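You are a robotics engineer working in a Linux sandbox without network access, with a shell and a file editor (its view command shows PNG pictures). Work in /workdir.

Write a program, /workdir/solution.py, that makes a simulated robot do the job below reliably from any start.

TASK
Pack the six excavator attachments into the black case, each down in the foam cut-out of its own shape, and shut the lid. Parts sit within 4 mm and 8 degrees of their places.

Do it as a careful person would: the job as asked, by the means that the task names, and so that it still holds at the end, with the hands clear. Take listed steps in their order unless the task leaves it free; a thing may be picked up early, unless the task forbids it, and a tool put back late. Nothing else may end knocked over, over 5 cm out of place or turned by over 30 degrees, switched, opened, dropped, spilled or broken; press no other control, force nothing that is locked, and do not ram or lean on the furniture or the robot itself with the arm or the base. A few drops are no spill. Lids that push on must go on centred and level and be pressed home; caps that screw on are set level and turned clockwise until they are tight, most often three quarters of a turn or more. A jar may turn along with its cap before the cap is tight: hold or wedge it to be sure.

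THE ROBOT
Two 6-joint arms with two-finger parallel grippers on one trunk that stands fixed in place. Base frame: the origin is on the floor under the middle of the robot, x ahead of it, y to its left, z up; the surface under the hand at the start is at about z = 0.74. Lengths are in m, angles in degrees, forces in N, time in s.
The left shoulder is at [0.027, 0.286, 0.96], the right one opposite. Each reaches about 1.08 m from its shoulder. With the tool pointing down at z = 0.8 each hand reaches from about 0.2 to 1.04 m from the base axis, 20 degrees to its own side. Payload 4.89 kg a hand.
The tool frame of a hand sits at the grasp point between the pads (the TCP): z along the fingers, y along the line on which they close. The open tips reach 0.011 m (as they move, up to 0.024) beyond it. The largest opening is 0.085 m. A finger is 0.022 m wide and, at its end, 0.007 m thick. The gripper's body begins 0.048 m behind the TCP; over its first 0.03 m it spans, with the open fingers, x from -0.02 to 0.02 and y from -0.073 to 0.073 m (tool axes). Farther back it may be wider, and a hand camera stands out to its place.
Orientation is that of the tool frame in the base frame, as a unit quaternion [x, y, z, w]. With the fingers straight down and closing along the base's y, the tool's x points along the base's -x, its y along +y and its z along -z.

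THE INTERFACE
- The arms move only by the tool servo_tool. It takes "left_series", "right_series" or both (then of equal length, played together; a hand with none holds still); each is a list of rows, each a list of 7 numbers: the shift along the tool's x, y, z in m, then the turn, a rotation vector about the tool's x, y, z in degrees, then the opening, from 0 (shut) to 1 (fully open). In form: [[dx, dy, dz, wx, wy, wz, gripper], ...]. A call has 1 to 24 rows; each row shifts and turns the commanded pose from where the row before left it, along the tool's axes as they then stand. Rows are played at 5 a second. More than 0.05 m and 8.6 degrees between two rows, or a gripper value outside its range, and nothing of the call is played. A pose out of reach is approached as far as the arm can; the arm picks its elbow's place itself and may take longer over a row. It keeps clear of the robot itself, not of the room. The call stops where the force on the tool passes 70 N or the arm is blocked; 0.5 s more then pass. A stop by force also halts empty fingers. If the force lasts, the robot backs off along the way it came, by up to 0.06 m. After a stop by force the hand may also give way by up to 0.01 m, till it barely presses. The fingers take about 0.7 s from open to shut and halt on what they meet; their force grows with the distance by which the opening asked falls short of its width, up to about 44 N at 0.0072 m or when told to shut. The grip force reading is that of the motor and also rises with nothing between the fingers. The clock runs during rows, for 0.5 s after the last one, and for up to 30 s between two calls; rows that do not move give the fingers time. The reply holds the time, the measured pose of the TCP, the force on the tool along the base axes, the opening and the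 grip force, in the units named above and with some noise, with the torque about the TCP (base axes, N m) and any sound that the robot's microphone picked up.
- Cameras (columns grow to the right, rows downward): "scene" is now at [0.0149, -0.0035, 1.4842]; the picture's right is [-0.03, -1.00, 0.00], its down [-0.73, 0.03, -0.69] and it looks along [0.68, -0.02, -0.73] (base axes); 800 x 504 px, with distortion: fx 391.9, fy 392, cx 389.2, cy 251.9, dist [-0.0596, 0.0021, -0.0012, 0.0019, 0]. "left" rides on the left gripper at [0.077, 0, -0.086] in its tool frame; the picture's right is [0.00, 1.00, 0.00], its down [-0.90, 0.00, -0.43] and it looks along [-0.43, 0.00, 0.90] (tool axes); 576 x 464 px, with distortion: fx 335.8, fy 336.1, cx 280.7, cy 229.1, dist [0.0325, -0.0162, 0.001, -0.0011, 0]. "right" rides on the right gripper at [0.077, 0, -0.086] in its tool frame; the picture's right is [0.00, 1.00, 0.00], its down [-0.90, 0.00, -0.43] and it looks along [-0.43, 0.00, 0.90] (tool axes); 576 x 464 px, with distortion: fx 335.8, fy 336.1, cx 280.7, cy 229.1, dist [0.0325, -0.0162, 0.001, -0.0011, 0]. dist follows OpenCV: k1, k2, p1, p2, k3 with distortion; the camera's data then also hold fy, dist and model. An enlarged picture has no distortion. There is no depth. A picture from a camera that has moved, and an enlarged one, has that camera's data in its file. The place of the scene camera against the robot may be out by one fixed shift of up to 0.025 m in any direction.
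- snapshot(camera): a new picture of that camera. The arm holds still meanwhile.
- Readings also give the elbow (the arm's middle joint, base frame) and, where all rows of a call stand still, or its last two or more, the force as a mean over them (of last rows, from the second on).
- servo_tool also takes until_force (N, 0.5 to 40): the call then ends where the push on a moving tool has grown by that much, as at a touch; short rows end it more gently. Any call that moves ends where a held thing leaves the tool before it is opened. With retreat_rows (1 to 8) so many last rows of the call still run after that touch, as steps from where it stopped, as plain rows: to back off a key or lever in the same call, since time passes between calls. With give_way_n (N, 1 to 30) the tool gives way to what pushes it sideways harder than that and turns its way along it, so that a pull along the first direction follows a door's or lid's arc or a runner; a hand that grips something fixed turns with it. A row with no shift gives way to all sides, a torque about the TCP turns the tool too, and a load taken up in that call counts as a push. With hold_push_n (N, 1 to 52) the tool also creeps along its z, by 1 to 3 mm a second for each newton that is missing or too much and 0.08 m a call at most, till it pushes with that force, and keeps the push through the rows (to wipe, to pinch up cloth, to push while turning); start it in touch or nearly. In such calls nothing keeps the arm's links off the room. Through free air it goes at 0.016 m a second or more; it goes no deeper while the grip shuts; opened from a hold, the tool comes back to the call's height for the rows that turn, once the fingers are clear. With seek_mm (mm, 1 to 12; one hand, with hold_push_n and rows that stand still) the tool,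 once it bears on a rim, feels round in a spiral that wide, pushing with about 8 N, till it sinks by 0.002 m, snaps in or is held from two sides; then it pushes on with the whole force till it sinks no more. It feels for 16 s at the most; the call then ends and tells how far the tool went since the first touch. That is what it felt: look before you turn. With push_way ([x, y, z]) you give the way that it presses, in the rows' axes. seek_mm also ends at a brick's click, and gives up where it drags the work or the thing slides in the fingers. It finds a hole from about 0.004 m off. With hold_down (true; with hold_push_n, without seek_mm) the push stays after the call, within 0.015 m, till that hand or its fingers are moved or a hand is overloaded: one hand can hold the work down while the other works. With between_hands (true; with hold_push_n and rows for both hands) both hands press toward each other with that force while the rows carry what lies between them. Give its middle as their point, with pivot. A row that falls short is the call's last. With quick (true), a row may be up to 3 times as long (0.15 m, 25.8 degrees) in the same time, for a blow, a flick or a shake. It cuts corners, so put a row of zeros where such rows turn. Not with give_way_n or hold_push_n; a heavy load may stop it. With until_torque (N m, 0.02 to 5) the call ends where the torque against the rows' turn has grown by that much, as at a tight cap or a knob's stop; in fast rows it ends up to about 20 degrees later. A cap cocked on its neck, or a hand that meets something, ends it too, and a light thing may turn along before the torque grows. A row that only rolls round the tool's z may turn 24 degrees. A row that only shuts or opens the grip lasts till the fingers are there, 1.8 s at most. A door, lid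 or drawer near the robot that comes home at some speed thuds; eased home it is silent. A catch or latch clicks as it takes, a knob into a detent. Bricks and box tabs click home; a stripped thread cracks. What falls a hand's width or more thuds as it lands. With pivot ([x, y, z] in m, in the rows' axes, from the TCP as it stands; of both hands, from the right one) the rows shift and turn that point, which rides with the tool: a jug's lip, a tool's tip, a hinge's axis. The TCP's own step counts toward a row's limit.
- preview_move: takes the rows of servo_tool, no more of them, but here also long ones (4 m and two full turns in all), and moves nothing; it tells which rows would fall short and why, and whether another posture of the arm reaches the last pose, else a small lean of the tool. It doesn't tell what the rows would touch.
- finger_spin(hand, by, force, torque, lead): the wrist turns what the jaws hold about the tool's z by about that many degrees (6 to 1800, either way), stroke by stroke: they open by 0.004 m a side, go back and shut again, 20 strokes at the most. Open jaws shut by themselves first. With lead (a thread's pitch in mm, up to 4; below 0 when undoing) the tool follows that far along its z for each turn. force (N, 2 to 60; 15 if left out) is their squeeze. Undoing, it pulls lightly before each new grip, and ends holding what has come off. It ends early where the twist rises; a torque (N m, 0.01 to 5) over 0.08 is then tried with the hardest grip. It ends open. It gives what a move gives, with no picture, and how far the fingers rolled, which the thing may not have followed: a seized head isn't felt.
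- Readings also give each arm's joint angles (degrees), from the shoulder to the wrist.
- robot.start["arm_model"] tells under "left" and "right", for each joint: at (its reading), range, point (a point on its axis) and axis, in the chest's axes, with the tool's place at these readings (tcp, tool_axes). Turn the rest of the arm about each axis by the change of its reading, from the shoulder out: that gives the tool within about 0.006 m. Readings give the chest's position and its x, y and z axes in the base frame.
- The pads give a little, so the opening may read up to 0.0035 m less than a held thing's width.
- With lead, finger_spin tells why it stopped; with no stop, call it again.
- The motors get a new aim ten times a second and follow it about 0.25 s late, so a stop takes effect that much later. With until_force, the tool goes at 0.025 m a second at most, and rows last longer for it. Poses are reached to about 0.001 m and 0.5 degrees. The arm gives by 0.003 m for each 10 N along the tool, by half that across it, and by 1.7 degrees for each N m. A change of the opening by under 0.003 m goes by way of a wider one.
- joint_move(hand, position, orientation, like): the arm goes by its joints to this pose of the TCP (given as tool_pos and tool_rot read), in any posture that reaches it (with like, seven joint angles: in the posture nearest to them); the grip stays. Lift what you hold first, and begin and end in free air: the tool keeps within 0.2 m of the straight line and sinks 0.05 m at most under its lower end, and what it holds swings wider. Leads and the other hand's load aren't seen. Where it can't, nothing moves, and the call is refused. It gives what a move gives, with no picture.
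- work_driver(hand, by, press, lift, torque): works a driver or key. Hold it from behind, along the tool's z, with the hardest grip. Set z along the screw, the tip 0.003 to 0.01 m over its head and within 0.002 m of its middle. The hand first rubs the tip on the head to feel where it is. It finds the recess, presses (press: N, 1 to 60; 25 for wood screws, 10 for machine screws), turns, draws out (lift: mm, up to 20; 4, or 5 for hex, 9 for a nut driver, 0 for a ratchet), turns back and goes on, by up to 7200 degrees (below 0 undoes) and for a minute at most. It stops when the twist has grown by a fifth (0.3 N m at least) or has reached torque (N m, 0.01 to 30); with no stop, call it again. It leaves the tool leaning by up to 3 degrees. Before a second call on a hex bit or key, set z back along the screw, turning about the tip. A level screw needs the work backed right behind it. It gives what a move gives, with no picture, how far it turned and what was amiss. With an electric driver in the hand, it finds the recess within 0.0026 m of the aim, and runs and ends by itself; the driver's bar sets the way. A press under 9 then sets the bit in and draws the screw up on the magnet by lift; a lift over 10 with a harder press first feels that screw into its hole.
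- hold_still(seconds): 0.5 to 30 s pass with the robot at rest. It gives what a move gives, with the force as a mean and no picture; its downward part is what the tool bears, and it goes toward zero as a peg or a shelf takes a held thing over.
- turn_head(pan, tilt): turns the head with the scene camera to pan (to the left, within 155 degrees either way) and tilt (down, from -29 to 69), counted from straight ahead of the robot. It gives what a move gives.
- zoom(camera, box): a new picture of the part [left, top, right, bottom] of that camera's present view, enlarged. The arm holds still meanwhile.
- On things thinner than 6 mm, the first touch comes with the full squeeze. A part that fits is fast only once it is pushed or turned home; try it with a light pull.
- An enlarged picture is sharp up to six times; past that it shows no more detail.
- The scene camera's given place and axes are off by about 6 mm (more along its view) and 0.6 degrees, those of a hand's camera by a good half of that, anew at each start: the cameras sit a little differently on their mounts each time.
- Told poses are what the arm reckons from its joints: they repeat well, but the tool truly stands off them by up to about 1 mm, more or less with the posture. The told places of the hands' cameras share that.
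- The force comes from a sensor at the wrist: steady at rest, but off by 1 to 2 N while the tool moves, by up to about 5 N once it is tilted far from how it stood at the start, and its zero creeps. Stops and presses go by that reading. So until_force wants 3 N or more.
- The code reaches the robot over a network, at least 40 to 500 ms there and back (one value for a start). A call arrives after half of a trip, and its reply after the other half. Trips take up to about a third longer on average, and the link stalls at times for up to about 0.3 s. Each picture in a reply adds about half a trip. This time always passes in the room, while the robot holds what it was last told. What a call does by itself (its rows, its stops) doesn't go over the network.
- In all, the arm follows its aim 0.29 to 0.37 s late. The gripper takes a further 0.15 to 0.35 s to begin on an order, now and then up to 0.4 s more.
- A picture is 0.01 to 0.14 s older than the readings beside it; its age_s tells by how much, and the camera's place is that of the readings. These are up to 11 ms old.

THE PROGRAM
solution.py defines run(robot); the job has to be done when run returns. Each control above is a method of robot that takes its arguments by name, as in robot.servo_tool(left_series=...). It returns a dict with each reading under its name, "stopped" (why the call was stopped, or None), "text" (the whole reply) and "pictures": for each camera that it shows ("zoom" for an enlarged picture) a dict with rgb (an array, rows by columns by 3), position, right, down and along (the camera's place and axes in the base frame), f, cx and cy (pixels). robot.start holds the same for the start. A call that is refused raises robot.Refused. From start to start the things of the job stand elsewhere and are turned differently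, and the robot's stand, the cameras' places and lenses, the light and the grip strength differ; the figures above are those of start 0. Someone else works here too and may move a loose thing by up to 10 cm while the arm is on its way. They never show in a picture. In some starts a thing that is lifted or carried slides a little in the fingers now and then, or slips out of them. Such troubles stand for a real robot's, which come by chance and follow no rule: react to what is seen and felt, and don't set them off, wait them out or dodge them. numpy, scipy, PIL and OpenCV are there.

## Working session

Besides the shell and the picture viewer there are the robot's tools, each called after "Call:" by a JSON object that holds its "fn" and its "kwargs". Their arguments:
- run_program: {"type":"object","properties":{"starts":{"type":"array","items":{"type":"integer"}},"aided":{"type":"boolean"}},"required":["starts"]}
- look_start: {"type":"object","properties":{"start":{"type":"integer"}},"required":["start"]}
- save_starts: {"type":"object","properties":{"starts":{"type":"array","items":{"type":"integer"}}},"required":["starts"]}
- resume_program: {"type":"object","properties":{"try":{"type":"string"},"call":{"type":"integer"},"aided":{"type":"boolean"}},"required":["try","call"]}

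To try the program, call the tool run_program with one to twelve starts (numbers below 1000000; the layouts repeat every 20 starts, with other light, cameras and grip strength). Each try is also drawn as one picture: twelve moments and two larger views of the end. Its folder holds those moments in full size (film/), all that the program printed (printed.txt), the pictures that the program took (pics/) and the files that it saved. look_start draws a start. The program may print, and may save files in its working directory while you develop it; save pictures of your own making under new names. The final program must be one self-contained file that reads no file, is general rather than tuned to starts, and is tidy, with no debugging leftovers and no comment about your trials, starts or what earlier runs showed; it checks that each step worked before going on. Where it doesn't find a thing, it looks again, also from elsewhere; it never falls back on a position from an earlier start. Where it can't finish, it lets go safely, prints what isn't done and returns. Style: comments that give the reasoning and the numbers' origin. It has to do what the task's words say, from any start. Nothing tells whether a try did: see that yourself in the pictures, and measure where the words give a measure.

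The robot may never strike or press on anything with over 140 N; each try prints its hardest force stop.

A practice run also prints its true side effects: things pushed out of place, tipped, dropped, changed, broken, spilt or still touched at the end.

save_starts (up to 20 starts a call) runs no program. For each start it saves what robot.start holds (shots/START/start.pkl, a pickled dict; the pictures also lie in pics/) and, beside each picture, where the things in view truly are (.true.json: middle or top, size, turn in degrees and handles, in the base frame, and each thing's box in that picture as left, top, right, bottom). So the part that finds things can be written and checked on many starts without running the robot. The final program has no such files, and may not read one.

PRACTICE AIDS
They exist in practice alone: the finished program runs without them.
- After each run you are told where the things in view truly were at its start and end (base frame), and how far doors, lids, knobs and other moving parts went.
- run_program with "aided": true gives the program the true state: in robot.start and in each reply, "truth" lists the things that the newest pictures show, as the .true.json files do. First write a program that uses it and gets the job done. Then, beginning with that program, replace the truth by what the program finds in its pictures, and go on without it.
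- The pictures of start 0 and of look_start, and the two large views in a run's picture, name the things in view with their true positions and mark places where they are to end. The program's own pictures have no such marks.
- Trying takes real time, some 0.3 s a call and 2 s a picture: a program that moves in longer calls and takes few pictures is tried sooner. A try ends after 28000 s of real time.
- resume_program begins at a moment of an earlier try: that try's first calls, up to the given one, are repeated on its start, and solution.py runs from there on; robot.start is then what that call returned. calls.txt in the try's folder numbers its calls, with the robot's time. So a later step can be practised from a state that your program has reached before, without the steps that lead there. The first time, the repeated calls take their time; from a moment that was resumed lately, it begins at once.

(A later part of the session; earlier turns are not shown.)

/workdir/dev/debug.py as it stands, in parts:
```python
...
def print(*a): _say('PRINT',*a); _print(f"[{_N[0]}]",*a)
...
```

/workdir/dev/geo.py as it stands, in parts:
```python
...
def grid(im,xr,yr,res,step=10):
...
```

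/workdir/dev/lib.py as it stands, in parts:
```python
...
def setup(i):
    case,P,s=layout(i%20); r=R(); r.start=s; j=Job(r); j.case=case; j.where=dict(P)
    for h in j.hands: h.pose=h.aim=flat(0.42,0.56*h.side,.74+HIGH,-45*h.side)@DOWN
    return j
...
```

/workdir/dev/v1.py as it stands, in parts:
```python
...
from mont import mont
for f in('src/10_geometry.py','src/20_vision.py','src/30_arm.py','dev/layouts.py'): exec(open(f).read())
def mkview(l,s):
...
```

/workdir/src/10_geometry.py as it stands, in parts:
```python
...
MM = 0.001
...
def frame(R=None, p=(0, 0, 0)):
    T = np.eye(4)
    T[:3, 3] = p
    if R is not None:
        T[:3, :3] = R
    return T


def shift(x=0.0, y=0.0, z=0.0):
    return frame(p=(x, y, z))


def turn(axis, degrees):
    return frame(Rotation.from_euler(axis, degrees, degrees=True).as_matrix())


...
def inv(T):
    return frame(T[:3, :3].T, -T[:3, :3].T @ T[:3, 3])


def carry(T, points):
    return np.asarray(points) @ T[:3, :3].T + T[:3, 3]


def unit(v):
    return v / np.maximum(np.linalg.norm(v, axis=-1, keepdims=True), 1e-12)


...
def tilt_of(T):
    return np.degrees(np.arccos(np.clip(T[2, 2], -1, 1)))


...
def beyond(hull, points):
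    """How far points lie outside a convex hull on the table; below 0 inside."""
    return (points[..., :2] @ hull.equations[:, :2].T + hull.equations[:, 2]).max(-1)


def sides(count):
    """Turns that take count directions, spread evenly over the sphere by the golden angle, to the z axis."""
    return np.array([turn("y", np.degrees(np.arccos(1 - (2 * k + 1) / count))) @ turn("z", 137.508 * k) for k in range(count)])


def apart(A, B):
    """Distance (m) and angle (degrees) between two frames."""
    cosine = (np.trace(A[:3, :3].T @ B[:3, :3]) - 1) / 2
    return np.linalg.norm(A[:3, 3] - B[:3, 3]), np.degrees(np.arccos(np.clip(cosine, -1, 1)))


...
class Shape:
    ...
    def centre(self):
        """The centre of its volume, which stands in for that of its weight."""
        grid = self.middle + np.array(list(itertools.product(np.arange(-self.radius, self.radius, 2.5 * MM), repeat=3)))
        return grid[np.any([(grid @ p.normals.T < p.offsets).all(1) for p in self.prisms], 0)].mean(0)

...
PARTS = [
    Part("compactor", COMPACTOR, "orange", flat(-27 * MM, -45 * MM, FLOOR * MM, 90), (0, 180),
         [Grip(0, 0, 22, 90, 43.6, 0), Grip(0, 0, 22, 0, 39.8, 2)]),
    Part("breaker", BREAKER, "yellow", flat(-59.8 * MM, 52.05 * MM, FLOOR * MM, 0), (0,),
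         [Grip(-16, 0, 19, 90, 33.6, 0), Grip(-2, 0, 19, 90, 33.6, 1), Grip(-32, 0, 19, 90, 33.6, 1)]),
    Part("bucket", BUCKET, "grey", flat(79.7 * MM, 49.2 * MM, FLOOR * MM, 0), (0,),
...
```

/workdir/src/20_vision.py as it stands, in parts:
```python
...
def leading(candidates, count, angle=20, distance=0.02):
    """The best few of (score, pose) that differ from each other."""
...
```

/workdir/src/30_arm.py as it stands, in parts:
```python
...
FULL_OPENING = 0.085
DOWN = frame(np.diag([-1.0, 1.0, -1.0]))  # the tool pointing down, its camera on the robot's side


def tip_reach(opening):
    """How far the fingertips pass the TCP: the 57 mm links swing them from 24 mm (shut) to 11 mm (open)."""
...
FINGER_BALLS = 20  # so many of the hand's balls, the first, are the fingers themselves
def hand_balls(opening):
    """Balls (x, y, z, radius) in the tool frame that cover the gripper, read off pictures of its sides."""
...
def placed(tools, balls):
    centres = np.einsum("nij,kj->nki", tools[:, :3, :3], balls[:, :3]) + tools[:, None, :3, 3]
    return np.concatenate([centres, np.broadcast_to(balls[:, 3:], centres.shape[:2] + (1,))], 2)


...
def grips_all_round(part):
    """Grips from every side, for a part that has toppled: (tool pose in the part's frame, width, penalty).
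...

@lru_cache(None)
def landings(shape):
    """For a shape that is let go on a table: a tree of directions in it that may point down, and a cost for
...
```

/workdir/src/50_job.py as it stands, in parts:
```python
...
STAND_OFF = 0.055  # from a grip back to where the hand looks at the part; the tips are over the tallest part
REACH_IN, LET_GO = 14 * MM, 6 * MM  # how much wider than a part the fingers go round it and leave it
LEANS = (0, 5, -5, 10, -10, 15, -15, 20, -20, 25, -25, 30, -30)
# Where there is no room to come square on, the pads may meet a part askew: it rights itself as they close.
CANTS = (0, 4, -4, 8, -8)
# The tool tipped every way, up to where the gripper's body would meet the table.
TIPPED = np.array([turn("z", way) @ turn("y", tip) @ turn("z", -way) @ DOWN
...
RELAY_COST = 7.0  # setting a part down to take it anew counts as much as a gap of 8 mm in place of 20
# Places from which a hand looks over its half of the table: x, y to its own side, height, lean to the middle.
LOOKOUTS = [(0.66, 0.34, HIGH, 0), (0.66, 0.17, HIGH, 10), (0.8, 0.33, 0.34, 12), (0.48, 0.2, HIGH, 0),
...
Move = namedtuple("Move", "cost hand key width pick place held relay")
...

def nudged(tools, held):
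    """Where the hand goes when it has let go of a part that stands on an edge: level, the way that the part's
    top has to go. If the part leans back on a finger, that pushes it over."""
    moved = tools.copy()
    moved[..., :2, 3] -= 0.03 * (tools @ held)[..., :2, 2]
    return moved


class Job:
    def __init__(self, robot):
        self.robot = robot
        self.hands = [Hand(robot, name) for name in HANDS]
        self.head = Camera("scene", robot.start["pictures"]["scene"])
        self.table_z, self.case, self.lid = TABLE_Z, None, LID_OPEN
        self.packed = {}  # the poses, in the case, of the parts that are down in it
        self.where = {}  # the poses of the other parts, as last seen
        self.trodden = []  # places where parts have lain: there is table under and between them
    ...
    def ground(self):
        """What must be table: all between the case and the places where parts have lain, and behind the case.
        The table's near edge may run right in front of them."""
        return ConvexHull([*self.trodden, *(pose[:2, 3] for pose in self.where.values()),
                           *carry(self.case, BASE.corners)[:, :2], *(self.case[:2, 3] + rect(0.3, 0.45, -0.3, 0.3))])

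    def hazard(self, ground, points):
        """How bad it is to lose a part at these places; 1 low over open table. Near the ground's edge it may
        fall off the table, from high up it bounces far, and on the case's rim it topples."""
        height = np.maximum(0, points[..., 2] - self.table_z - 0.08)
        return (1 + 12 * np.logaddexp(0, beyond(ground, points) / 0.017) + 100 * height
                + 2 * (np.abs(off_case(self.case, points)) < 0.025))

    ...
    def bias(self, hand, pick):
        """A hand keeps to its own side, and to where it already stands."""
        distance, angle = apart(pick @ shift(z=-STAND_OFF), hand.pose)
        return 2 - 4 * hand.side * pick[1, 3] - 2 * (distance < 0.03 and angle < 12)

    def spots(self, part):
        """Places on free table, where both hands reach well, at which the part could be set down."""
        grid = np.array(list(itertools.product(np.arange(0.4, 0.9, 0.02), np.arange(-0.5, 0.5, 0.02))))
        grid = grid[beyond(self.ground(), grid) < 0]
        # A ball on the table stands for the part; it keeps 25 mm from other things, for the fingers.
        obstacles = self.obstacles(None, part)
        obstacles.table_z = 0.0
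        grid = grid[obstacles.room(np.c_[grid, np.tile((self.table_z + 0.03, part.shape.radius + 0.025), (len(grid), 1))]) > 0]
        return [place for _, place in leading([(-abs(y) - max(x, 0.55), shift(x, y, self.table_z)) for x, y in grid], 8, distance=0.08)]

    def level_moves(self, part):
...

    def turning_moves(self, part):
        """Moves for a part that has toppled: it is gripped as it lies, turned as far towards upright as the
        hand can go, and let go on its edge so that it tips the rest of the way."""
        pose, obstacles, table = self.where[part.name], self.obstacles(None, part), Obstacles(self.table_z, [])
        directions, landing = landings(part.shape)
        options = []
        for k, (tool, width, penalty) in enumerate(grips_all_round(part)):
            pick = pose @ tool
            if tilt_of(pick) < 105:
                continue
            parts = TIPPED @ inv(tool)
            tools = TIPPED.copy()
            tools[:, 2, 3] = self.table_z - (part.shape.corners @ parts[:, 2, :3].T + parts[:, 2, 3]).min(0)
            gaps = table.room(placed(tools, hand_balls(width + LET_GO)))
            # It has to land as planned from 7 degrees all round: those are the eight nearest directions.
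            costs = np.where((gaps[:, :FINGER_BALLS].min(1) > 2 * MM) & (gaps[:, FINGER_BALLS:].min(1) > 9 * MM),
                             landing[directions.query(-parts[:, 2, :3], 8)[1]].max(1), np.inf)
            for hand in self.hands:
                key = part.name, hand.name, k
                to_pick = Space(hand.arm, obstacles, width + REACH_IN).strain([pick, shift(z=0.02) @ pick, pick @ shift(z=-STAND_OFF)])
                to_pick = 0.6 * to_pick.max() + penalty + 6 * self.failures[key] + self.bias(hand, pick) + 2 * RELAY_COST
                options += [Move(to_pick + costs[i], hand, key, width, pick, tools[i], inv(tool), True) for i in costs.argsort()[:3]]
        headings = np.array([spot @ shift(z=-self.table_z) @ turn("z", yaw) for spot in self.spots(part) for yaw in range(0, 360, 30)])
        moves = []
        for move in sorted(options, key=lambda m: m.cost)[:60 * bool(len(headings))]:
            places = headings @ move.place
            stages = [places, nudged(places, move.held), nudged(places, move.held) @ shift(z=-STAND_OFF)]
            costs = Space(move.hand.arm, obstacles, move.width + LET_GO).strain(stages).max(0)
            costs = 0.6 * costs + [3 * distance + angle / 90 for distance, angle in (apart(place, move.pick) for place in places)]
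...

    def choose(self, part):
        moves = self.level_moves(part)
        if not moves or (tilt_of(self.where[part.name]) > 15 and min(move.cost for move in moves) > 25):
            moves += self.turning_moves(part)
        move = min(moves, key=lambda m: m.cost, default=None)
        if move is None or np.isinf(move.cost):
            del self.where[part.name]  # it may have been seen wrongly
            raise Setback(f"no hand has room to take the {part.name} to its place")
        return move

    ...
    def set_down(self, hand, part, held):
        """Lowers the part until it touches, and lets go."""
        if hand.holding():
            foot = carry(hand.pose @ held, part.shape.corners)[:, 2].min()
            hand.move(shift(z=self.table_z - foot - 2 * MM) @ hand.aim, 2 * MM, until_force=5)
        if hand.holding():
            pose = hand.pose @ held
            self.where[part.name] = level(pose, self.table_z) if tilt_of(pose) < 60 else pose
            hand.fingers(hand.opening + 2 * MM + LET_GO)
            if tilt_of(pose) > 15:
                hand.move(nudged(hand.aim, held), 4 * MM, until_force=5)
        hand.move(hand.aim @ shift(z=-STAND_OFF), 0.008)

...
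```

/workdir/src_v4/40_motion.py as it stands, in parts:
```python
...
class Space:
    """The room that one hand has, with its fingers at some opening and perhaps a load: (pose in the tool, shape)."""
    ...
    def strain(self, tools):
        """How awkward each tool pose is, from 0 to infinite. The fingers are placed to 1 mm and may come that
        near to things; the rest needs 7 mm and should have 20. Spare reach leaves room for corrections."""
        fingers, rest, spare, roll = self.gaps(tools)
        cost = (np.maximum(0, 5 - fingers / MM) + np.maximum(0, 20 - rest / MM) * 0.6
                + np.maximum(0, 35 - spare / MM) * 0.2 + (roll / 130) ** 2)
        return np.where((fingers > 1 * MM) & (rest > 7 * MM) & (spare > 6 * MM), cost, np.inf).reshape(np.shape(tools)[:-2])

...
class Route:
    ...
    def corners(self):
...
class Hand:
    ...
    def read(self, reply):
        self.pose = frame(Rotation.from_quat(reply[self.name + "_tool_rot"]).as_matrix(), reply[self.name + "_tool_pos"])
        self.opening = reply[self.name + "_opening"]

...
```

```bash
cd /workdir && python3 - <<'E'
p='src/30_arm.py'; s=open(p).read()
a=s.index('@lru_cache(None)\ndef landings')
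s=s[:a]+'''def landings(shape, downs):
    """Which directions in a shape point down when it has come to rest, if it is let go on a table with
    these pointing down. It tips until its centre sinks no more."""
    arms = shape.corners - shape.centre()
    for step in np.radians(np.geomspace(3, 0.3, 200)):
        lowest = arms[(downs @ arms.T).argmax(1)]
        downs = unit(downs - step * unit(lowest - (lowest * downs).sum(1, keepdims=True) * downs))
    return downs


@lru_cache(None)
def turnings(name):
    """For each grip all round a part: the best poses in which to leave the part on a table, and what it
    costs to get it upright that way, in up to three moves. A part that is let go with a finger under it
    rolls off that finger, so the fingers have to be at its sides. One that lies on its long side is
    therefore first stood on its end."""
    part, attitudes = next(p for p in PARTS if p.name == name), sides(2000)
    grips, downs = list(grips_all_round(part)), -attitudes[:, 2, :3]
    ends, tree = landings(part.shape, downs), cKDTree(downs)
    fall = np.degrees(np.arccos(np.clip((ends * downs).sum(1), -1, 1)))
    attitudes[:, 2, 3] = (downs @ part.shape.corners.T).max(1)
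    holding = []  # how awkward each grip is in each attitude
    for tool, width, penalty in grips:
        balls = placed(tool[None], hand_balls(width + REACH_IN))[0]
        gaps = attitudes[:, 2, 3:] - downs @ balls[:, :3].T - balls[:, 3]
        slope, lean = np.degrees(np.arcsin(np.abs(downs @ tool[:3, 1]))), np.degrees(np.arccos(downs @ tool[:3, 2]))
        free = (gaps[:, :FINGER_BALLS].min(1) > 2 * MM) & (gaps[:, FINGER_BALLS:].min(1) > 9 * MM)
        holding.append(np.where(free & (slope < 33) & (lean < 66), penalty / 2 + (slope / 18) ** 2 + (lean / 32) ** 2, np.inf))
    still_to_do = np.where(downs[:, 2] < -0.99, 0, np.inf)
    for _ in range(3):
        # It has to land as planned from 7 degrees all round: those are the eight nearest directions.
        leaving = np.array(holding) + (fall / 5 + still_to_do[tree.query(ends)[1]])[tree.query(downs, 8)[1]].max(1)
        still_to_do = np.minimum(still_to_do, RELAY_COST + (holding + leaving.min(1, keepdims=True)).min(0))
    return [(*grip, attitudes[costs.argsort()[:2]], np.sort(costs)[:2]) for grip, costs in zip(grips, leaving)]
'''
s=s.replace('''DOWN = frame(np.diag([-1.0, 1.0, -1.0]))  # the tool pointing down, its camera on the robot's side
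''','''DOWN = frame(np.diag([-1.0, 1.0, -1.0]))  # the tool pointing down, its camera on the robot's side
REACH_IN, LET_GO = 14 * MM, 6 * MM  # how much wider than a part the fingers go round it and leave it
RELAY_COST = 7.0  # setting a part down to take it anew counts as much as a gap of 8 mm in place of 20
''')
open(p,'w').write(s)
p='src/50_job.py'; s=open(p).read()
s=s.replace('''REACH_IN, LET_GO = 14 * MM, 6 * MM  # how much wider than a part the fingers go round it and leave it
''','')
a=s.index('# The tool tipped every way'); b=s.index('# Places from which a hand looks')
s=s[:a]+s[b:]
a=s.index('def nudged('); b=s.index('class Job:')
s=s[:a]+s[b:]
a=s.index('    def turning_moves('); b=s.index('    def choose(')
s=s[:a]+'''    def turning_moves(self, part):
        """Moves for a part that has toppled: it is gripped as it lies, turned, and set down on a free spot."""
        pose, obstacles, options = self.where[part.name], self.obstacles(None, part), []
        for (k, (tool, width, penalty, attitudes, costs)), hand in itertools.product(enumerate(turnings(part.name)), self.hands):
            key, pick = (part.name, hand.name, k), pose @ tool
            if tilt_of(pick) > 105:
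                to_pick = Space(hand.arm, obstacles, width + REACH_IN).strain([pick, shift(z=0.02) @ pick, pick @ shift(z=-STAND_OFF)])
                to_pick = (0.6 * to_pick.max() + penalty / 2 + ((180 - tilt_of(pick)) / 32) ** 2 + 6 * self.failures[key]
                           + self.bias(hand, pick) + 2 * RELAY_COST)
                options += [Move(to_pick + cost, hand, key, width, pick, attitude @ tool, inv(tool), True)
                            for attitude, cost in zip(attitudes, costs)]
        headings = np.array([spot @ turn("z", yaw) for spot in self.spots(part) for yaw in range(0, 360, 30)]).reshape(-1, 4, 4)
        hazards, moves = self.hazard(self.ground(), headings[:, :3, 3]) - 1, []
        for move in sorted(options, key=lambda m: m.cost)[:80 * bool(len(headings))]:
            places = headings @ move.place
            costs = Space(move.hand.arm, obstacles, move.width + LET_GO).strain([places, places @ shift(z=-STAND_OFF)]).max(0)
            costs = 0.6 * costs + hazards + [3 * distance + angle / 90 for distance, angle in (apart(place, move.pick) for place in places)]
            moves.append(move._replace(cost=move.cost + costs.min(), place=places[costs.argmin()]))
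        return moves

'''+s[b:]
s=s.replace('''            if tilt_of(pose) > 15:
                hand.move(nudged(hand.aim, held), 4 * MM, until_force=5)
''','')
s=s.replace('''        grid = grid[beyond(self.ground(), grid) < 0]
''','''        grid = grid[beyond(self.ground(), grid) < -0.02]
''')
s=s.replace('''        return [place for _, place in leading([(-abs(y) - max(x, 0.55), shift(x, y, self.table_z)) for x, y in grid], 8, distance=0.08)]
''','''        merits = -np.abs(grid[:, 1]) - np.maximum(grid[:, 0], 0.55) - 2 * np.maximum(beyond(self.ground(), grid), -0.06)
        return [place for _, place in leading(zip(merits, (shift(*xy, self.table_z) for xy in grid)), 8, distance=0.08)]
''')
open(p,'w').write(s)
E
cat > dev/b1.py <<'E'
exec(open('dev/lib.py').read())
np.set_printoptions(precision=2,suppress=True,linewidth=200,floatmode='fixed',sign=' ')
def rests(part):
    A=sides(2000); e=landings(part.shape,-A[:,2,:3]); out=[]
    if part.name=='magnet': e=np.c_[np.hypot(e[:,0],e[:,1]),0*e[:,0],e[:,2]]
    if part.name=='compactor': e=np.c_[np.abs(e[:,:2]),e[:,2]]
    left=np.ones(len(e),bool)
    while left.sum()>5:
        n=((e[left]@e[left].T)>.995).sum(1); d=e[left][n.argmax()]; m=left&(e@d>.99); left&=~m
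        if m.sum()>8: out.append((unit(e[m].mean(0)),m.mean()))
    return out
def lying(part,d,x,y,yaw):
    T=frame(Rotation.align_vectors([(0,0,-1)],[d])[0].as_matrix()); T=turn('z',yaw)@T
    return shift(x,y,.74-carry(T,part.shape.corners)[:,2].min())@T
if __name__=='__main__':
  rng=np.random.default_rng(int(sys.argv[1]))
  for part in PARTS[int(sys.argv[1])%2::2]:
    t=time.time(); G=turnings(part.name); print(part.name,len(G),round(time.time()-t,1),'s')
    for d,share in rests(part):
        if d[2]<-.99: continue
        for rep in range(2):
            i=rng.integers(20); j=setup(i); j.trodden=[T[:2,3] for T in j.where.values()]; j.where[part.name]=lying(part,d,*j.where[part.name][:2,3],rng.uniform(0,360)); out=''; t=time.time()
            for step in range(5):
                try: m=j.choose(part)
                except Setback as e: out+=' NONE'; break
                T=m.place@m.held; e=landings(part.shape,-T[None,2,:3])[0]; fall=np.degrees(np.arccos(np.clip(-e@T[2,:3],-1,1)))
                out+=f" | {m.hand.name[0]} c{m.cost:.0f} w{m.width*1000:.0f} lean {180-tilt_of(m.pick):.0f}>{180-tilt_of(m.place):.0f} sl {np.degrees(np.arcsin(abs(m.place[2,1]))):.0f} fall {fall:.0f} {e}"
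                if e[2]<-.99: break
                j.failures[m.key]+=.5
                Rr=frame(Rotation.align_vectors([(0,0,-1)],[T[:3,:3]@e])[0].as_matrix()); N=Rr@frame(T[:3,:3]); j.where[part.name]=shift(*T[:2,3],.74-carry(N,part.shape.corners)[:,2].min())@N
            print(f"  {d} {share:.2f} L{i:2d}{out}  {time.time()-t:.0f}s",flush=True)
E
(python3 dev/b1.py 0 > tmp/b0.txt 2>&1 & python3 dev/b1.py 1 > tmp/b1.txt 2>&1; wait); cat tmp/b0.txt tmp/b1.txt | cut -c1-260
```

```text
compactor 196 0.7 s
  [ 0.00  1.00  0.04] 0.37 L17 | r c39 w46 lean 15>34 sl 32 fall 58 [-0.00  0.00 -1.00]  1s
  [ 0.00  1.00  0.04] 0.37 L12 | r c39 w46 lean 15>34 sl 32 fall 58 [-0.00  0.00 -1.00]  1s
  [ 0.88  0.00  0.47] 0.24 L 1 | r c38 w46 lean 13>54 sl 0 fall 51 [ 0.00  0.00 -1.00]  1s
  [ 0.88  0.00  0.47] 0.24 L 0 | r c33 w46 lean 43>51 sl 1 fall 24 [ 0.00 -0.00 -1.00]  1s
  [ 0.00  0.00  1.00] 0.05 L10 | r c42 w46 lean 45>66 sl 5 fall 69 [ 0.00  0.00 -1.00]  2s
  [ 0.00  0.00  1.00] 0.05 L12 | r c43 w46 lean 45>64 sl 0 fall 71 [-0.00  0.00 -1.00]  2s
bucket 156 0.7 s
  [-0.00  0.00  1.00] 0.28 L11 | r c50 w48 lean 30>51 sl 25 fall 14 [-0.96  0.28 -0.00] | r c33 w58 lean 47>47 sl 0 fall 2 [ 0.00 -0.00 -1.00]  2s
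  [-0.00  0.00  1.00] 0.28 L18 | r c49 w48 lean 30>51 sl 25 fall 14 [-0.96  0.28 -0.00] | l c31 w58 lean 47>47 sl 0 fall 2 [ 0.00 -0.00 -1.00]  2s
  [-0.00 -1.00 -0.00] 0.14 L 7 | r c42 w34 lean 45>31 sl 27 fall 63 [ 0.00  0.00 -1.00]  2s
  [-0.00 -1.00 -0.00] 0.14 L17 | r c41 w34 lean 0>58 sl 31 fall 59 [ 0.00  0.00 -1.00]  1s
  [ 0.74  0.68 -0.00] 0.11 L16 | r c35 w34 lean 17>30 sl 30 fall 60 [ 0.00 -0.00 -1.00]  1s
  [ 0.74  0.68 -0.00] 0.11 L 3 | r c36 w34 lean 13>34 sl 33 fall 57 [-0.00  0.00 -1.00]  1s
  [-0.54 -0.84  0.00] 0.06 L 1 | r c38 w34 lean 33>58 sl 31 fall 59 [ 0.00  0.00 -1.00]  1s
  [-0.54 -0.84  0.00] 0.06 L 5 | r c39 w34 lean 33>58 sl 31 fall 59 [ 0.00  0.00 -1.00]  1s
  [-0.98 -0.21 -0.00] 0.05 L 0 | r c30 w58 lean 46>47 sl 0 fall 2 [ 0.00 -0.00 -1.00]  1s
  [-0.98 -0.21 -0.00] 0.05 L 2 NONE  1s
  [-0.96  0.28 -0.00] 0.04 L 5 | r c22 w58 lean 63>30 sl 0 fall 0 [-0.00  0.00 -1.00]  0s
  [-0.96  0.28 -0.00] 0.04 L12 | r c28 w58 lean 47>47 sl 0 fall 2 [ 0.00 -0.00 -1.00]  1s
  [ 0.00  1.00  0.00] 0.03 L16 | r c35 w34 lean 15>23 sl 23 fall 67 [ 0.00 -0.00 -1.00]  1s
  [ 0.00  1.00  0.00] 0.03 L19 | r c23 w48 lean 68>30 sl 0 fall 0 [ 0.00  0.00 -1.00]  0s
coupler 158 0.4 s
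  [ 0.00 -0.05  1.00] 0.25 L16 | l c55 w50 lean 42>43 sl 20 fall 6 [ 0.00 -1.00  0.00] | l c35 w33 lean 15>39 sl 32 fall 56 [ 0.00 -0.05 -1.00]  3s
  [ 0.00 -0.05  1.00] 0.25 L13 | l c56 w50 lean 42>43 sl 20 fall 6 [ 0.00 -1.00  0.00] | l c36 w33 lean 30>34 sl 29 fall 60 [ 0.00 -0.05 -1.00]  3s
  [ 0.00  1.00  0.00] 0.17 L11 | l c49 w31 lean 30>37 sl 1 fall 2 [-0.93  0.36 -0.00] | l c48 w31 lean 24>22 sl 1 fall 2 [-0.93  0.36 -0.00] | l c49 w31 lean 24>22 sl 1 fall 2 [-0.93  0.36 -0.00] | l c50 w31 lean 39>37 sl 1 fall 2 [-0.93  0.36 -0.00] | l c50 w
  [ 0.00  1.00  0.00] 0.17 L14 | l c51 w31 lean 30>37 sl 1 fall 2 [-0.93  0.36 -0.00] | l c48 w31 lean 24>22 sl 1 fall 2 [-0.93  0.36 -0.00] | l c48 w31 lean 24>22 sl 1 fall 2 [-0.93  0.36 -0.00] | l c49 w31 lean 24>22 sl 1 fall 2 [-0.93  0.36 -0.00] | l c49 w
  [-0.00 -1.00 -0.00] 0.12 L 8 | l c35 w33 lean 15>39 sl 32 fall 56 [ 0.00 -0.05 -1.00]  2s
  [-0.00 -1.00 -0.00] 0.12 L 9 | l c35 w33 lean 15>39 sl 32 fall 56 [ 0.00 -0.05 -1.00]  2s
  [-0.93  0.36  0.00] 0.10 L10 | l c38 w31 lean 6>57 sl 31 fall 58 [ 0.00 -0.05 -1.00]  2s
  [-0.93  0.36  0.00] 0.10 L 7 | l c37 w31 lean 21>46 sl 31 fall 58 [ 0.00 -0.05 -1.00]  2s
  [ 0.96 -0.28  0.00] 0.07 L14 | l c11 w42 lean 61>30 sl 0 fall 3 [-0.00 -0.05 -1.00]  0s
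  [ 0.96 -0.28  0.00] 0.07 L11 | l c35 w33 lean 1>39 sl 31 fall 57 [ 0.00 -0.05 -1.00]  2s
  [-0.93 -0.36 -0.00] 0.03 L 6 | l c35 w33 lean 9>30 sl 29 fall 60 [ 0.00 -0.05 -1.00]  2s
  [-0.93 -0.36 -0.00] 0.03 L17 | l c8 w42 lean 71>20 sl 0 fall 3 [-0.00 -0.05 -1.00]  0s
breaker 354 1.9 s
  [ 0.00  0.00  1.00] 0.28 L 9 | l c39 w34 lean 30>57 sl 1 fall 3 [-1.00  0.00  0.00] | l c35 w34 lean 15>64 sl 2 fall 42 [ 0.01  0.00 -1.00]  4s
  [ 0.00  0.00  1.00] 0.28 L10 | l c40 w34 lean 45>66 sl 5 fall 69 [ 0.01  0.00 -1.00]  2s
  [ 0.08 -1.00 -0.00] 0.21 L16 | l c38 w32 lean 35>47 sl 32 fall 59 [ 0.00 -0.00 -1.00]  1s
  [ 0.08 -1.00 -0.00] 0.21 L18 | l c37 w32 lean 25>46 sl 28 fall 61 [ 0.01 -0.00 -1.00]  1s
  [ 0.08  1.00 -0.00] 0.20 L 5 | l c36 w32 lean 25>44 sl 30 fall 59 [ 0.01 -0.00 -1.00]  1s
  [ 0.08  1.00 -0.00] 0.20 L16 NONE  1s
  [-1.00  0.00  0.00] 0.02 L 1 | l c27 w34 lean 45>47 sl 0 fall 1 [ 0.01  0.00 -1.00]  1s
  [-1.00  0.00  0.00] 0.02 L 0 | l c29 w34 lean 15>53 sl 0 fall 22 [ 0.01  0.00 -1.00]  1s
ripper 178 0.8 s
  [ 0.07  1.00  0.00] 0.26 L16 | r c37 w31 lean 34>47 sl 27 fall 64 [ 0.02 -0.01 -1.00]  1s
  [ 0.07  1.00  0.00] 0.26 L 6 | r c37 w31 lean 19>60 sl 33 fall 59 [ 0.02 -0.01 -1.00]  1s
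  [ 0.02 -0.00  1.00] 0.25 L 2 | r c50 w40 lean 31>57 sl 1 fall 3 [-1.00  0.00  0.00] | r c46 w40 lean 45>45 sl 2 fall 2 [-1.00  0.00 -0.00] | r c47 w40 lean 45>45 sl 2 fall 2 [-1.00  0.00 -0.00] | r c48 w40 lean 45>45 sl 2 fall 2 [-1.00  0.00 -0.00] | r c49 w
  [ 0.02 -0.00  1.00] 0.25 L 9 | r c49 w40 lean 44>65 sl 25 fall 73 [ 0.02 -0.00 -1.00]  1s
  [-0.13 -0.99 -0.00] 0.12 L18 | r c34 w31 lean 7>33 sl 32 fall 57 [ 0.03 -0.00 -1.00]  1s
  [-0.13 -0.99 -0.00] 0.12 L 4 | r c34 w31 lean 7>33 sl 32 fall 57 [ 0.03 -0.00 -1.00]  1s
  [-1.00  0.00 -0.00] 0.04 L 1 | r c30 w40 lean 45>43 sl 2 fall 4 [ 0.02 -0.01 -1.00]  1s
  [-1.00  0.00 -0.00] 0.04 L 5 | r c16 w22 lean 60>30 sl 0 fall 1 [ 0.03 -0.00 -1.00]  2s
  [ 0.12  0.67 -0.73] 0.02 L14 | r c2 w40 lean 43>0 sl 0 fall 1 [ 0.03 -0.00 -1.00]  0s
  [ 0.12  0.67 -0.73] 0.02 L19 | r c25 w40 lean 39>30 sl 0 fall 1 [ 0.03 -0.00 -1.00]  2s
  [ 0.12  0.67  0.73] 0.02 L18 | r c53 w40 lean 53>65 sl 25 fall 73 [ 0.02 -0.00 -1.00]  1s
  [ 0.12  0.67  0.73] 0.02 L 5 | r c57 w31 lean 47>10 sl 1 fall 2 [ 0.07  1.00 -0.00] | r c38 w31 lean 19>60 sl 27 fall 64 [ 0.02 -0.01 -1.00]  3s
magnet 568 0.9 s
  [ 1.00  0.00 -0.00] 0.37 L 8 | l c13 w22 lean 68>25 sl 0 fall 0 [ 0.00  0.00 -1.00]  2s
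  [ 1.00  0.00 -0.00] 0.37 L10 | l c24 w54 lean 45>43 sl 0 fall 2 [-0.00 -0.00 -1.00]  2s
  [ 0.69  0.00  0.73] 0.35 L 9 | l c33 w54 lean 17>29 sl 4 fall 2 [ 1.00  0.10  0.00] | l c27 w54 lean 38>58 sl 1 fall 2 [-0.00 -0.00 -1.00]  6s
  [ 0.69  0.00  0.73] 0.35 L15 | l c35 w54 lean 17>29 sl 4 fall 2 [ 1.00  0.10  0.00] | r c26 w54 lean 31>45 sl 1 fall 15 [ 0.00 -0.00 -1.00]  5s
  [ 0.00  0.00  1.00] 0.00 L 8 | l c37 w54 lean 45>44 sl 2 fall 1 [ 0.88 -0.47  0.00] | l c14 w22 lean 60>30 sl 0 fall 0 [ 0.00  0.00 -1.00]  5s
  [ 0.00  0.00  1.00] 0.00 L 0 | l c38 w54 lean 45>44 sl 3 fall 5 [ 0.47  0.88  0.00] | r c11 w22 lean 60>30 sl 0 fall 0 [ 0.00  0.00 -1.00]  5s
```

```bash
cd /workdir && python3 - <<'E'
p='src/30_arm.py'; s=open(p).read()
a=s.index('@lru_cache(None)\ndef turnings')
s=s[:a]+'''class Turning:
    """How a part is got upright on a free table, in up to three moves. A part that is let go with a finger
    under it rolls off that finger, so the fingers have to be at its sides. One that lies on its long side
    is therefore first stood on its end. leaving and taking hold, for each grip and each attitude, what it
    costs to finish if the part is let go, or taken up, in that way."""

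    def __init__(self, part):
        self.grips, self.attitudes = list(grips_all_round(part)), sides(2000)
        downs, heights = -self.attitudes[:, 2, :3], self.attitudes[:, 2, 3:]
        heights[:, 0] = (downs @ part.shape.corners.T).max(1)
        ends, tree = landings(part.shape, downs), cKDTree(downs)
        fall = np.degrees(np.arccos(np.clip((ends * downs).sum(1), -1, 1)))
        self.upright = ends[:, 2] < -0.99
        holding = []
        for tool, width, penalty in self.grips:
            balls = placed(tool[None], hand_balls(width + REACH_IN))[0]
            gaps = heights - downs @ balls[:, :3].T - balls[:, 3]
            slope, lean = np.degrees(np.arcsin(np.abs(downs @ tool[:3, 1]))), np.degrees(np.arccos(downs @ tool[:3, 2]))
            free = (gaps[:, :FINGER_BALLS].min(1) > 2 * MM) & (gaps[:, FINGER_BALLS:].min(1) > 9 * MM)
            holding.append(np.where(free & (slope < 33) & (lean < 66), penalty / 2 + (slope / 18) ** 2 + (lean / 32) ** 2, np.inf))
        self.taking = np.full(np.shape(holding), np.inf)
        for _ in range(3):
            afterwards = np.where(self.upright, 0, RELAY_COST + self.taking.min(0)[tree.query(ends)[1]])
            # It has to land as planned from 7 degrees all round: those are the eight nearest directions.
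            self.leaving = np.array(holding) + ((fall / 10) ** 2 + afterwards)[tree.query(downs, 8)[1]].max(1)
            self.taking = holding + self.leaving.min(1, keepdims=True)
'''
open(p,'w').write(s)
p='src/50_job.py'; s=open(p).read()
a=s.index('    def turning_moves('); b=s.index('    def choose(')
s=s[:a]+'''    def turning_moves(self, part):
        """Moves for a part that has toppled: it is gripped as it lies, turned, and set down on a free spot.
        If it is not upright then, it has to face so that a hand can take it for the next turn."""
        pose, obstacles, turning = self.where[part.name], self.obstacles(None, part), Turning(part)
        headings = np.array([spot @ turn("z", yaw) for spot in self.spots(part) for yaw in range(0, 360, 30)]).reshape(-1, 4, 4)

        def strain(hand, k, poses):
            tools = poses @ turning.grips[k][0]
            return 0.6 * Space(hand.arm, obstacles, turning.grips[k][1] + REACH_IN).strain([tools, tools @ shift(z=-STAND_OFF)]).max(0)

        @lru_cache(None)
        def next_turn(i):
            costs = turning.taking[:, i]
            return np.min([strain(hand, k, headings @ turning.attitudes[i]) + costs[k] - costs.min()
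                           for k in costs.argsort()[:6] for hand in self.hands], 0)
        options, moves = [], []
        for (k, (tool, _, penalty)), hand in itertools.product(enumerate(turning.grips), self.hands):
            lean = 180 - tilt_of(pose @ tool)
            if lean < 75:
                cost = (strain(hand, k, pose) + penalty / 2 + (lean / 32) ** 2 + self.bias(hand, pose @ tool)
                        + 6 * self.failures[part.name, hand.name, k] + 2 * RELAY_COST)
                options += [(cost + turning.leaving[k, i], hand, k, i) for i in turning.leaving[k].argsort()[:2]]
        for cost, hand, k, i in sorted(options, key=lambda option: option[0])[:40 * bool(len(headings))]:
            if np.isfinite(cost):
                (tool, width, _), goals = turning.grips[k], headings @ turning.attitudes[i]
                costs = (strain(hand, k, goals) + (0 if turning.upright[i] else next_turn(i))
                         + self.hazard(self.ground(), headings[:, :3, 3]) + [np.dot(apart(goal, pose), (3, 1 / 90)) for goal in goals])
                moves.append(Move(cost + costs.min(), hand, (part.name, hand.name, k), width, pose @ tool,
                                  goals[costs.argmin()] @ tool, inv(tool), True))
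        return moves

'''+s[b:]
open(p,'w').write(s)
E
sed -i 's/G=turnings(part.name); print(part.name,len(G)/G=Turning(part); print(part.name,len(G.grips)/' dev/b1.py
(python3 dev/b1.py 0 > tmp/b0.txt 2>&1 & python3 dev/b1.py 1 > tmp/b1.txt 2>&1; wait); cat tmp/b0.txt tmp/b1.txt | sed 's/ 0\.00/ 0/g; s/-0\.00/ 0/g' | cut -c1-220
```

```text
compactor 196 0.7 s
  [ 0  1.00  0.04] 0.37 L17 | r c48 w46 lean 45>46 sl 23 fall 6 [ 0.88  0  0.47] | r c31 w44 lean 58>51 sl 2 fall 9 [ 0  0 -1.00]  7s
  [ 0  1.00  0.04] 0.37 L12 | r c50 w46 lean 45>46 sl 23 fall 6 [ 0.88  0  0.47] | r c33 w44 lean 58>51 sl 2 fall 9 [ 0  0 -1.00]  4s
  [ 0.88  0  0.47] 0.24 L 1 | r c42 w46 lean 2>3 sl 1 fall 2 [ 0.88  0  0.47] | r c30 w44 lean 58>51 sl 2 fall 9 [ 0  0 -1.00]  3s
  [ 0.88  0  0.47] 0.24 L 0 | r c34 w46 lean 43>63 sl 2 fall 12 [ 0  0 -1.00]  2s
  [ 0  0  1.00] 0.05 L10 | r c42 w46 lean 30>29 sl 2 fall 3 [ 0.88  0  0.47] | r c30 w44 lean 58>51 sl 2 fall 9 [ 0  0 -1.00]  5s
  [ 0  0  1.00] 0.05 L12 | r c43 w46 lean 30>29 sl 2 fall 3 [ 0.88  0  0.47] | r c32 w44 lean 58>51 sl 2 fall 9 [ 0  0 -1.00]  3s
bucket 156 0.6 s
  [ 0  0  1.00] 0.28 L11 | r c55 w48 lean 15>57 sl 19 fall 22 [-0.96  0.27  0] | r c40 w34 lean 16>10 sl 1 fall 3 [-0.98 -0.21  0] | r c28 w58 lean 46>40 sl 1 fall 5 [ 0  0 -1.00]  6s
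  [ 0  0  1.00] 0.28 L18 | r c49 w48 lean 30>64 sl 25 fall 7 [-0.96  0.28  0] | r c27 w58 lean 47>40 sl 1 fall 5 [ 0  0 -1.00]  5s
  [ 0 -1.00  0] 0.14 L 7 | r c58 w34 lean 45>43 sl 2 fall 3 [ 0 -1.00  0] | r c42 w34 lean 45>31 sl 1 fall 2 [-0.98 -0.21  0] | r c7 w58 lean 61>30 sl 0 fall 0 [ 0  0 -1.00]  5s
  [ 0 -1.00  0] 0.14 L17 | r c42 w34 lean 30>46 sl 1 fall 2 [-0.98 -0.21  0] | r c28 w58 lean 46>40 sl 1 fall 5 [ 0  0 -1.00]  5s
  [ 0.74  0.68  0] 0.11 L16 | r c51 w34 lean 47>58 sl 5 fall 17 [-0.96  0.27  0] | r c31 w58 lean 47>40 sl 1 fall 5 [ 0  0 -1.00]  5s
  [ 0.74  0.68  0] 0.11 L 3 | l c51 w34 lean 47>66 sl 6 fall 11 [-0.96  0.28  0] | r c29 w58 lean 47>47 sl 0 fall 2 [ 0  0 -1.00]  5s
  [-0.54 -0.84  0] 0.06 L 1 | r c41 w34 lean 12>31 sl 1 fall 2 [-0.98 -0.21  0] | r c27 w58 lean 46>40 sl 1 fall 5 [ 0  0 -1.00]  3s
  [-0.54 -0.84  0] 0.06 L 5 | r c40 w34 lean 27>16 sl 1 fall 2 [-0.98 -0.21  0] | r c28 w58 lean 46>40 sl 1 fall 5 [ 0  0 -1.00]  4s
  [-0.98 -0.21  0] 0.05 L 0 | r c30 w58 lean 46>40 sl 1 fall 5 [ 0  0 -1.00]  2s
  [-0.98 -0.21  0] 0.05 L 2 NONE  1s
  [-0.96  0.28  0] 0.04 L 5 | r c22 w58 lean 63>30 sl 0 fall 0 [ 0  0 -1.00]  0s
  [-0.96  0.28  0] 0.04 L12 | r c28 w58 lean 47>47 sl 0 fall 2 [ 0  0 -1.00]  1s
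  [ 0  1.00  0] 0.03 L16 | r c43 w34 lean 30>42 sl 1 fall 2 [-0.96  0.28  0] | r c28 w58 lean 47>40 sl 1 fall 5 [ 0  0 -1.00]  4s
  [ 0  1.00  0] 0.03 L19 | r c23 w48 lean 68>30 sl 0 fall 0 [ 0  0 -1.00]  0s
coupler 158 0.4 s
  [ 0 -0.05  1.00] 0.25 L16 | l c81 w50 lean 42>43 sl 20 fall 6 [ 0 -1.00  0] | l c62 w33 lean 15>39 sl 32 fall 56 [ 0 -0.05 -1.00]  4s
  [ 0 -0.05  1.00] 0.25 L13 | l c82 w50 lean 42>43 sl 20 fall 6 [ 0 -1.00  0] | l c62 w33 lean 15>39 sl 32 fall 56 [ 0 -0.05 -1.00]  5s
  [ 0  1.00  0] 0.17 L11 | l c77 w31 lean 30>37 sl 1 fall 2 [-0.93  0.36  0] | l c64 w33 lean 36>42 sl 32 fall 56 [ 0 -0.05 -1.00]  5s
  [ 0  1.00  0] 0.17 L14 | l c77 w31 lean 30>37 sl 1 fall 2 [-0.93  0.36  0] | l c64 w33 lean 36>42 sl 32 fall 56 [ 0 -0.05 -1.00]  5s
  [ 0 -1.00  0] 0.12 L 8 | l c62 w33 lean 15>39 sl 32 fall 56 [ 0 -0.05 -1.00]  2s
  [ 0 -1.00  0] 0.12 L 9 | l c62 w33 lean 15>39 sl 32 fall 56 [ 0 -0.05 -1.00]  1s
  [-0.93  0.36  0] 0.10 L10 | l c67 w31 lean 6>57 sl 31 fall 58 [ 0 -0.05 -1.00]  2s
  [-0.93  0.36  0] 0.10 L 7 | l c64 w31 lean 21>52 sl 32 fall 56 [ 0 -0.05 -1.00]  2s
  [ 0.96 -0.28  0] 0.07 L14 | l c11 w42 lean 61>30 sl 0 fall 3 [ 0 -0.05 -1.00]  0s
  [ 0.96 -0.28  0] 0.07 L11 | l c62 w33 lean 14>33 sl 33 fall 56 [ 0 -0.05 -1.00]  2s
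  [-0.93 -0.36  0] 0.03 L 6 | l c62 w33 lean 9>35 sl 32 fall 56 [ 0 -0.05 -1.00]  1s
  [-0.93 -0.36  0] 0.03 L17 | l c8 w42 lean 71>20 sl 0 fall 3 [ 0 -0.05 -1.00]  0s
breaker 354 2.8 s
  [ 0  0  1.00] 0.28 L 9 | l c42 w34 lean 30>57 sl 1 fall 3 [-1.00  0  0] | r c21 w34 lean 60>30 sl 0 fall 0 [ 0.01  0 -1.00]  4s
  [ 0  0  1.00] 0.28 L10 | l c47 w34 lean 0>2 sl 1 fall 2 [ 0  0  1.00] | r c39 w34 lean 45>45 sl 2 fall 2 [-1.00  0  0] | r c13 w34 lean 70>20 sl 0 fall 0 [ 0.01  0 -1.00]  10s
  [ 0.08 -1.00  0] 0.21 L16 | l c40 w32 lean 35>58 sl 0 fall 2 [-1.00  0  0] | l c7 w34 lean 65>25 sl 0 fall 0 [ 0.01  0 -1.00]  4s
  [ 0.08 -1.00  0] 0.21 L18 | l c38 w32 lean 35>58 sl 0 fall 2 [-1.00  0  0] | l c14 w34 lean 65>25 sl 0 fall 0 [ 0.01  0 -1.00]  4s
  [ 0.08  1.00  0] 0.20 L 5 | l c40 w32 lean 50>42 sl 2 fall 3 [-1.00  0  0] | l c9 w34 lean 65>25 sl 0 fall 0 [ 0.01  0 -1.00]  3s
  [ 0.08  1.00  0] 0.20 L16 NONE  2s
  [-1.00  0  0] 0.02 L 1 | l c27 w34 lean 45>47 sl 0 fall 1 [ 0.01  0 -1.00]  2s
  [-1.00  0  0] 0.02 L 0 | l c32 w34 lean 15>57 sl 2 fall 19 [ 0  0 -1.00]  3s
ripper 178 0.6 s
  [ 0.07  1.00  0] 0.26 L16 | r c44 w31 lean 34>57 sl 2 fall 3 [-1.00  0  0] | l c20 w22 lean 60>30 sl 0 fall 1 [ 0.03  0 -1.00]  4s
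  [ 0.07  1.00  0] 0.26 L 6 | r c42 w31 lean 34>57 sl 2 fall 3 [-1.00  0  0] | r c16 w22 lean 60>30 sl 0 fall 1 [ 0.03  0 -1.00]  4s
  [ 0.02  0  1.00] 0.25 L 2 | l c51 w40 lean 46>45 sl 2 fall 2 [-1.00  0  0] | l c30 w40 lean 45>43 sl 2 fall 4 [ 0.02 -0.01 -1.00]  3s
  [ 0.02  0  1.00] 0.25 L 9 | r c49 w40 lean 46>45 sl 2 fall 2 [-1.00  0  0] | r c29 w40 lean 45>47 sl 0 fall 0 [ 0.03  0 -1.00]  4s
  [-0.13 -0.99  0] 0.12 L18 | r c41 w31 lean 38>43 sl 0 fall 2 [-1.00  0  0] | r c29 w40 lean 45>43 sl 2 fall 4 [ 0.02 -0.01 -1.00]  5s
  [-0.13 -0.99  0] 0.12 L 4 | r c41 w31 lean 38>43 sl 0 fall 2 [-1.00  0  0] | r c11 w22 lean 65>25 sl 0 fall 1 [ 0.03  0 -1.00]  3s
  [-1.00  0  0] 0.04 L 1 | r c30 w40 lean 45>43 sl 2 fall 4 [ 0.02 -0.01 -1.00]  1s
  [-1.00  0  0] 0.04 L 5 | r c16 w22 lean 60>30 sl 0 fall 1 [ 0.03  0 -1.00]  2s
  [ 0.12  0.67 -0.73] 0.02 L14 | r c2 w40 lean 43>0 sl 0 fall 1 [ 0.03  0 -1.00]  0s
  [ 0.12  0.67 -0.73] 0.02 L19 | r c25 w40 lean 39>30 sl 0 fall 1 [ 0.03  0 -1.00]  1s
  [ 0.12  0.67  0.73] 0.02 L18 | r c60 w31 lean 47>10 sl 1 fall 2 [ 0.07  1.00  0] | r c44 w31 lean 34>57 sl 2 fall 3 [-1.00  0  0] | l c19 w22 lean 60>30 sl 0 fall 1 [ 0.03  0 -1.00]  7s
  [ 0.12  0.67  0.73] 0.02 L 5 | r c60 w31 lean 47>10 sl 1 fall 2 [ 0.07  1.00  0] | r c43 w31 lean 34>57 sl 2 fall 3 [-1.00  0  0] | r c20 w22 lean 60>30 sl 0 fall 1 [ 0.03  0 -1.00]  6s
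magnet 568 0.9 s
  [ 1.00  0  0] 0.37 L 8 | l c13 w22 lean 68>25 sl 0 fall 0 [ 0  0 -1.00]  2s
  [ 1.00  0  0] 0.37 L10 | l c24 w54 lean 45>43 sl 0 fall 2 [ 0  0 -1.00]  3s
  [ 0.69  0  0.73] 0.35 L 9 | l c33 w54 lean 47>1 sl 0 fall 5 [ 1.00 -0.10  0] | l c23 w54 lean 45>43 sl 0 fall 2 [ 0  0 -1.00]  8s
  [ 0.69  0  0.73] 0.35 L15 | l c34 w54 lean 17>31 sl 0 fall 5 [ 1.00 -0.10  0] | r c25 w54 lean 45>43 sl 0 fall 2 [ 0  0 -1.00]  7s
  [ 0  0  1.00] 0 L 8 | l c36 w54 lean 45>44 sl 2 fall 1 [ 0.88 -0.47  0] | l c14 w22 lean 60>30 sl 0 fall 0 [ 0  0 -1.00]  8s
  [ 0  0  1.00] 0 L 0 | l c37 w54 lean 45>46 sl 5 fall 0 [ 0.10  1.00  0] | l c24 w54 lean 45>41 sl 0 fall 4 [ 0  0 -1.00]  8s
```

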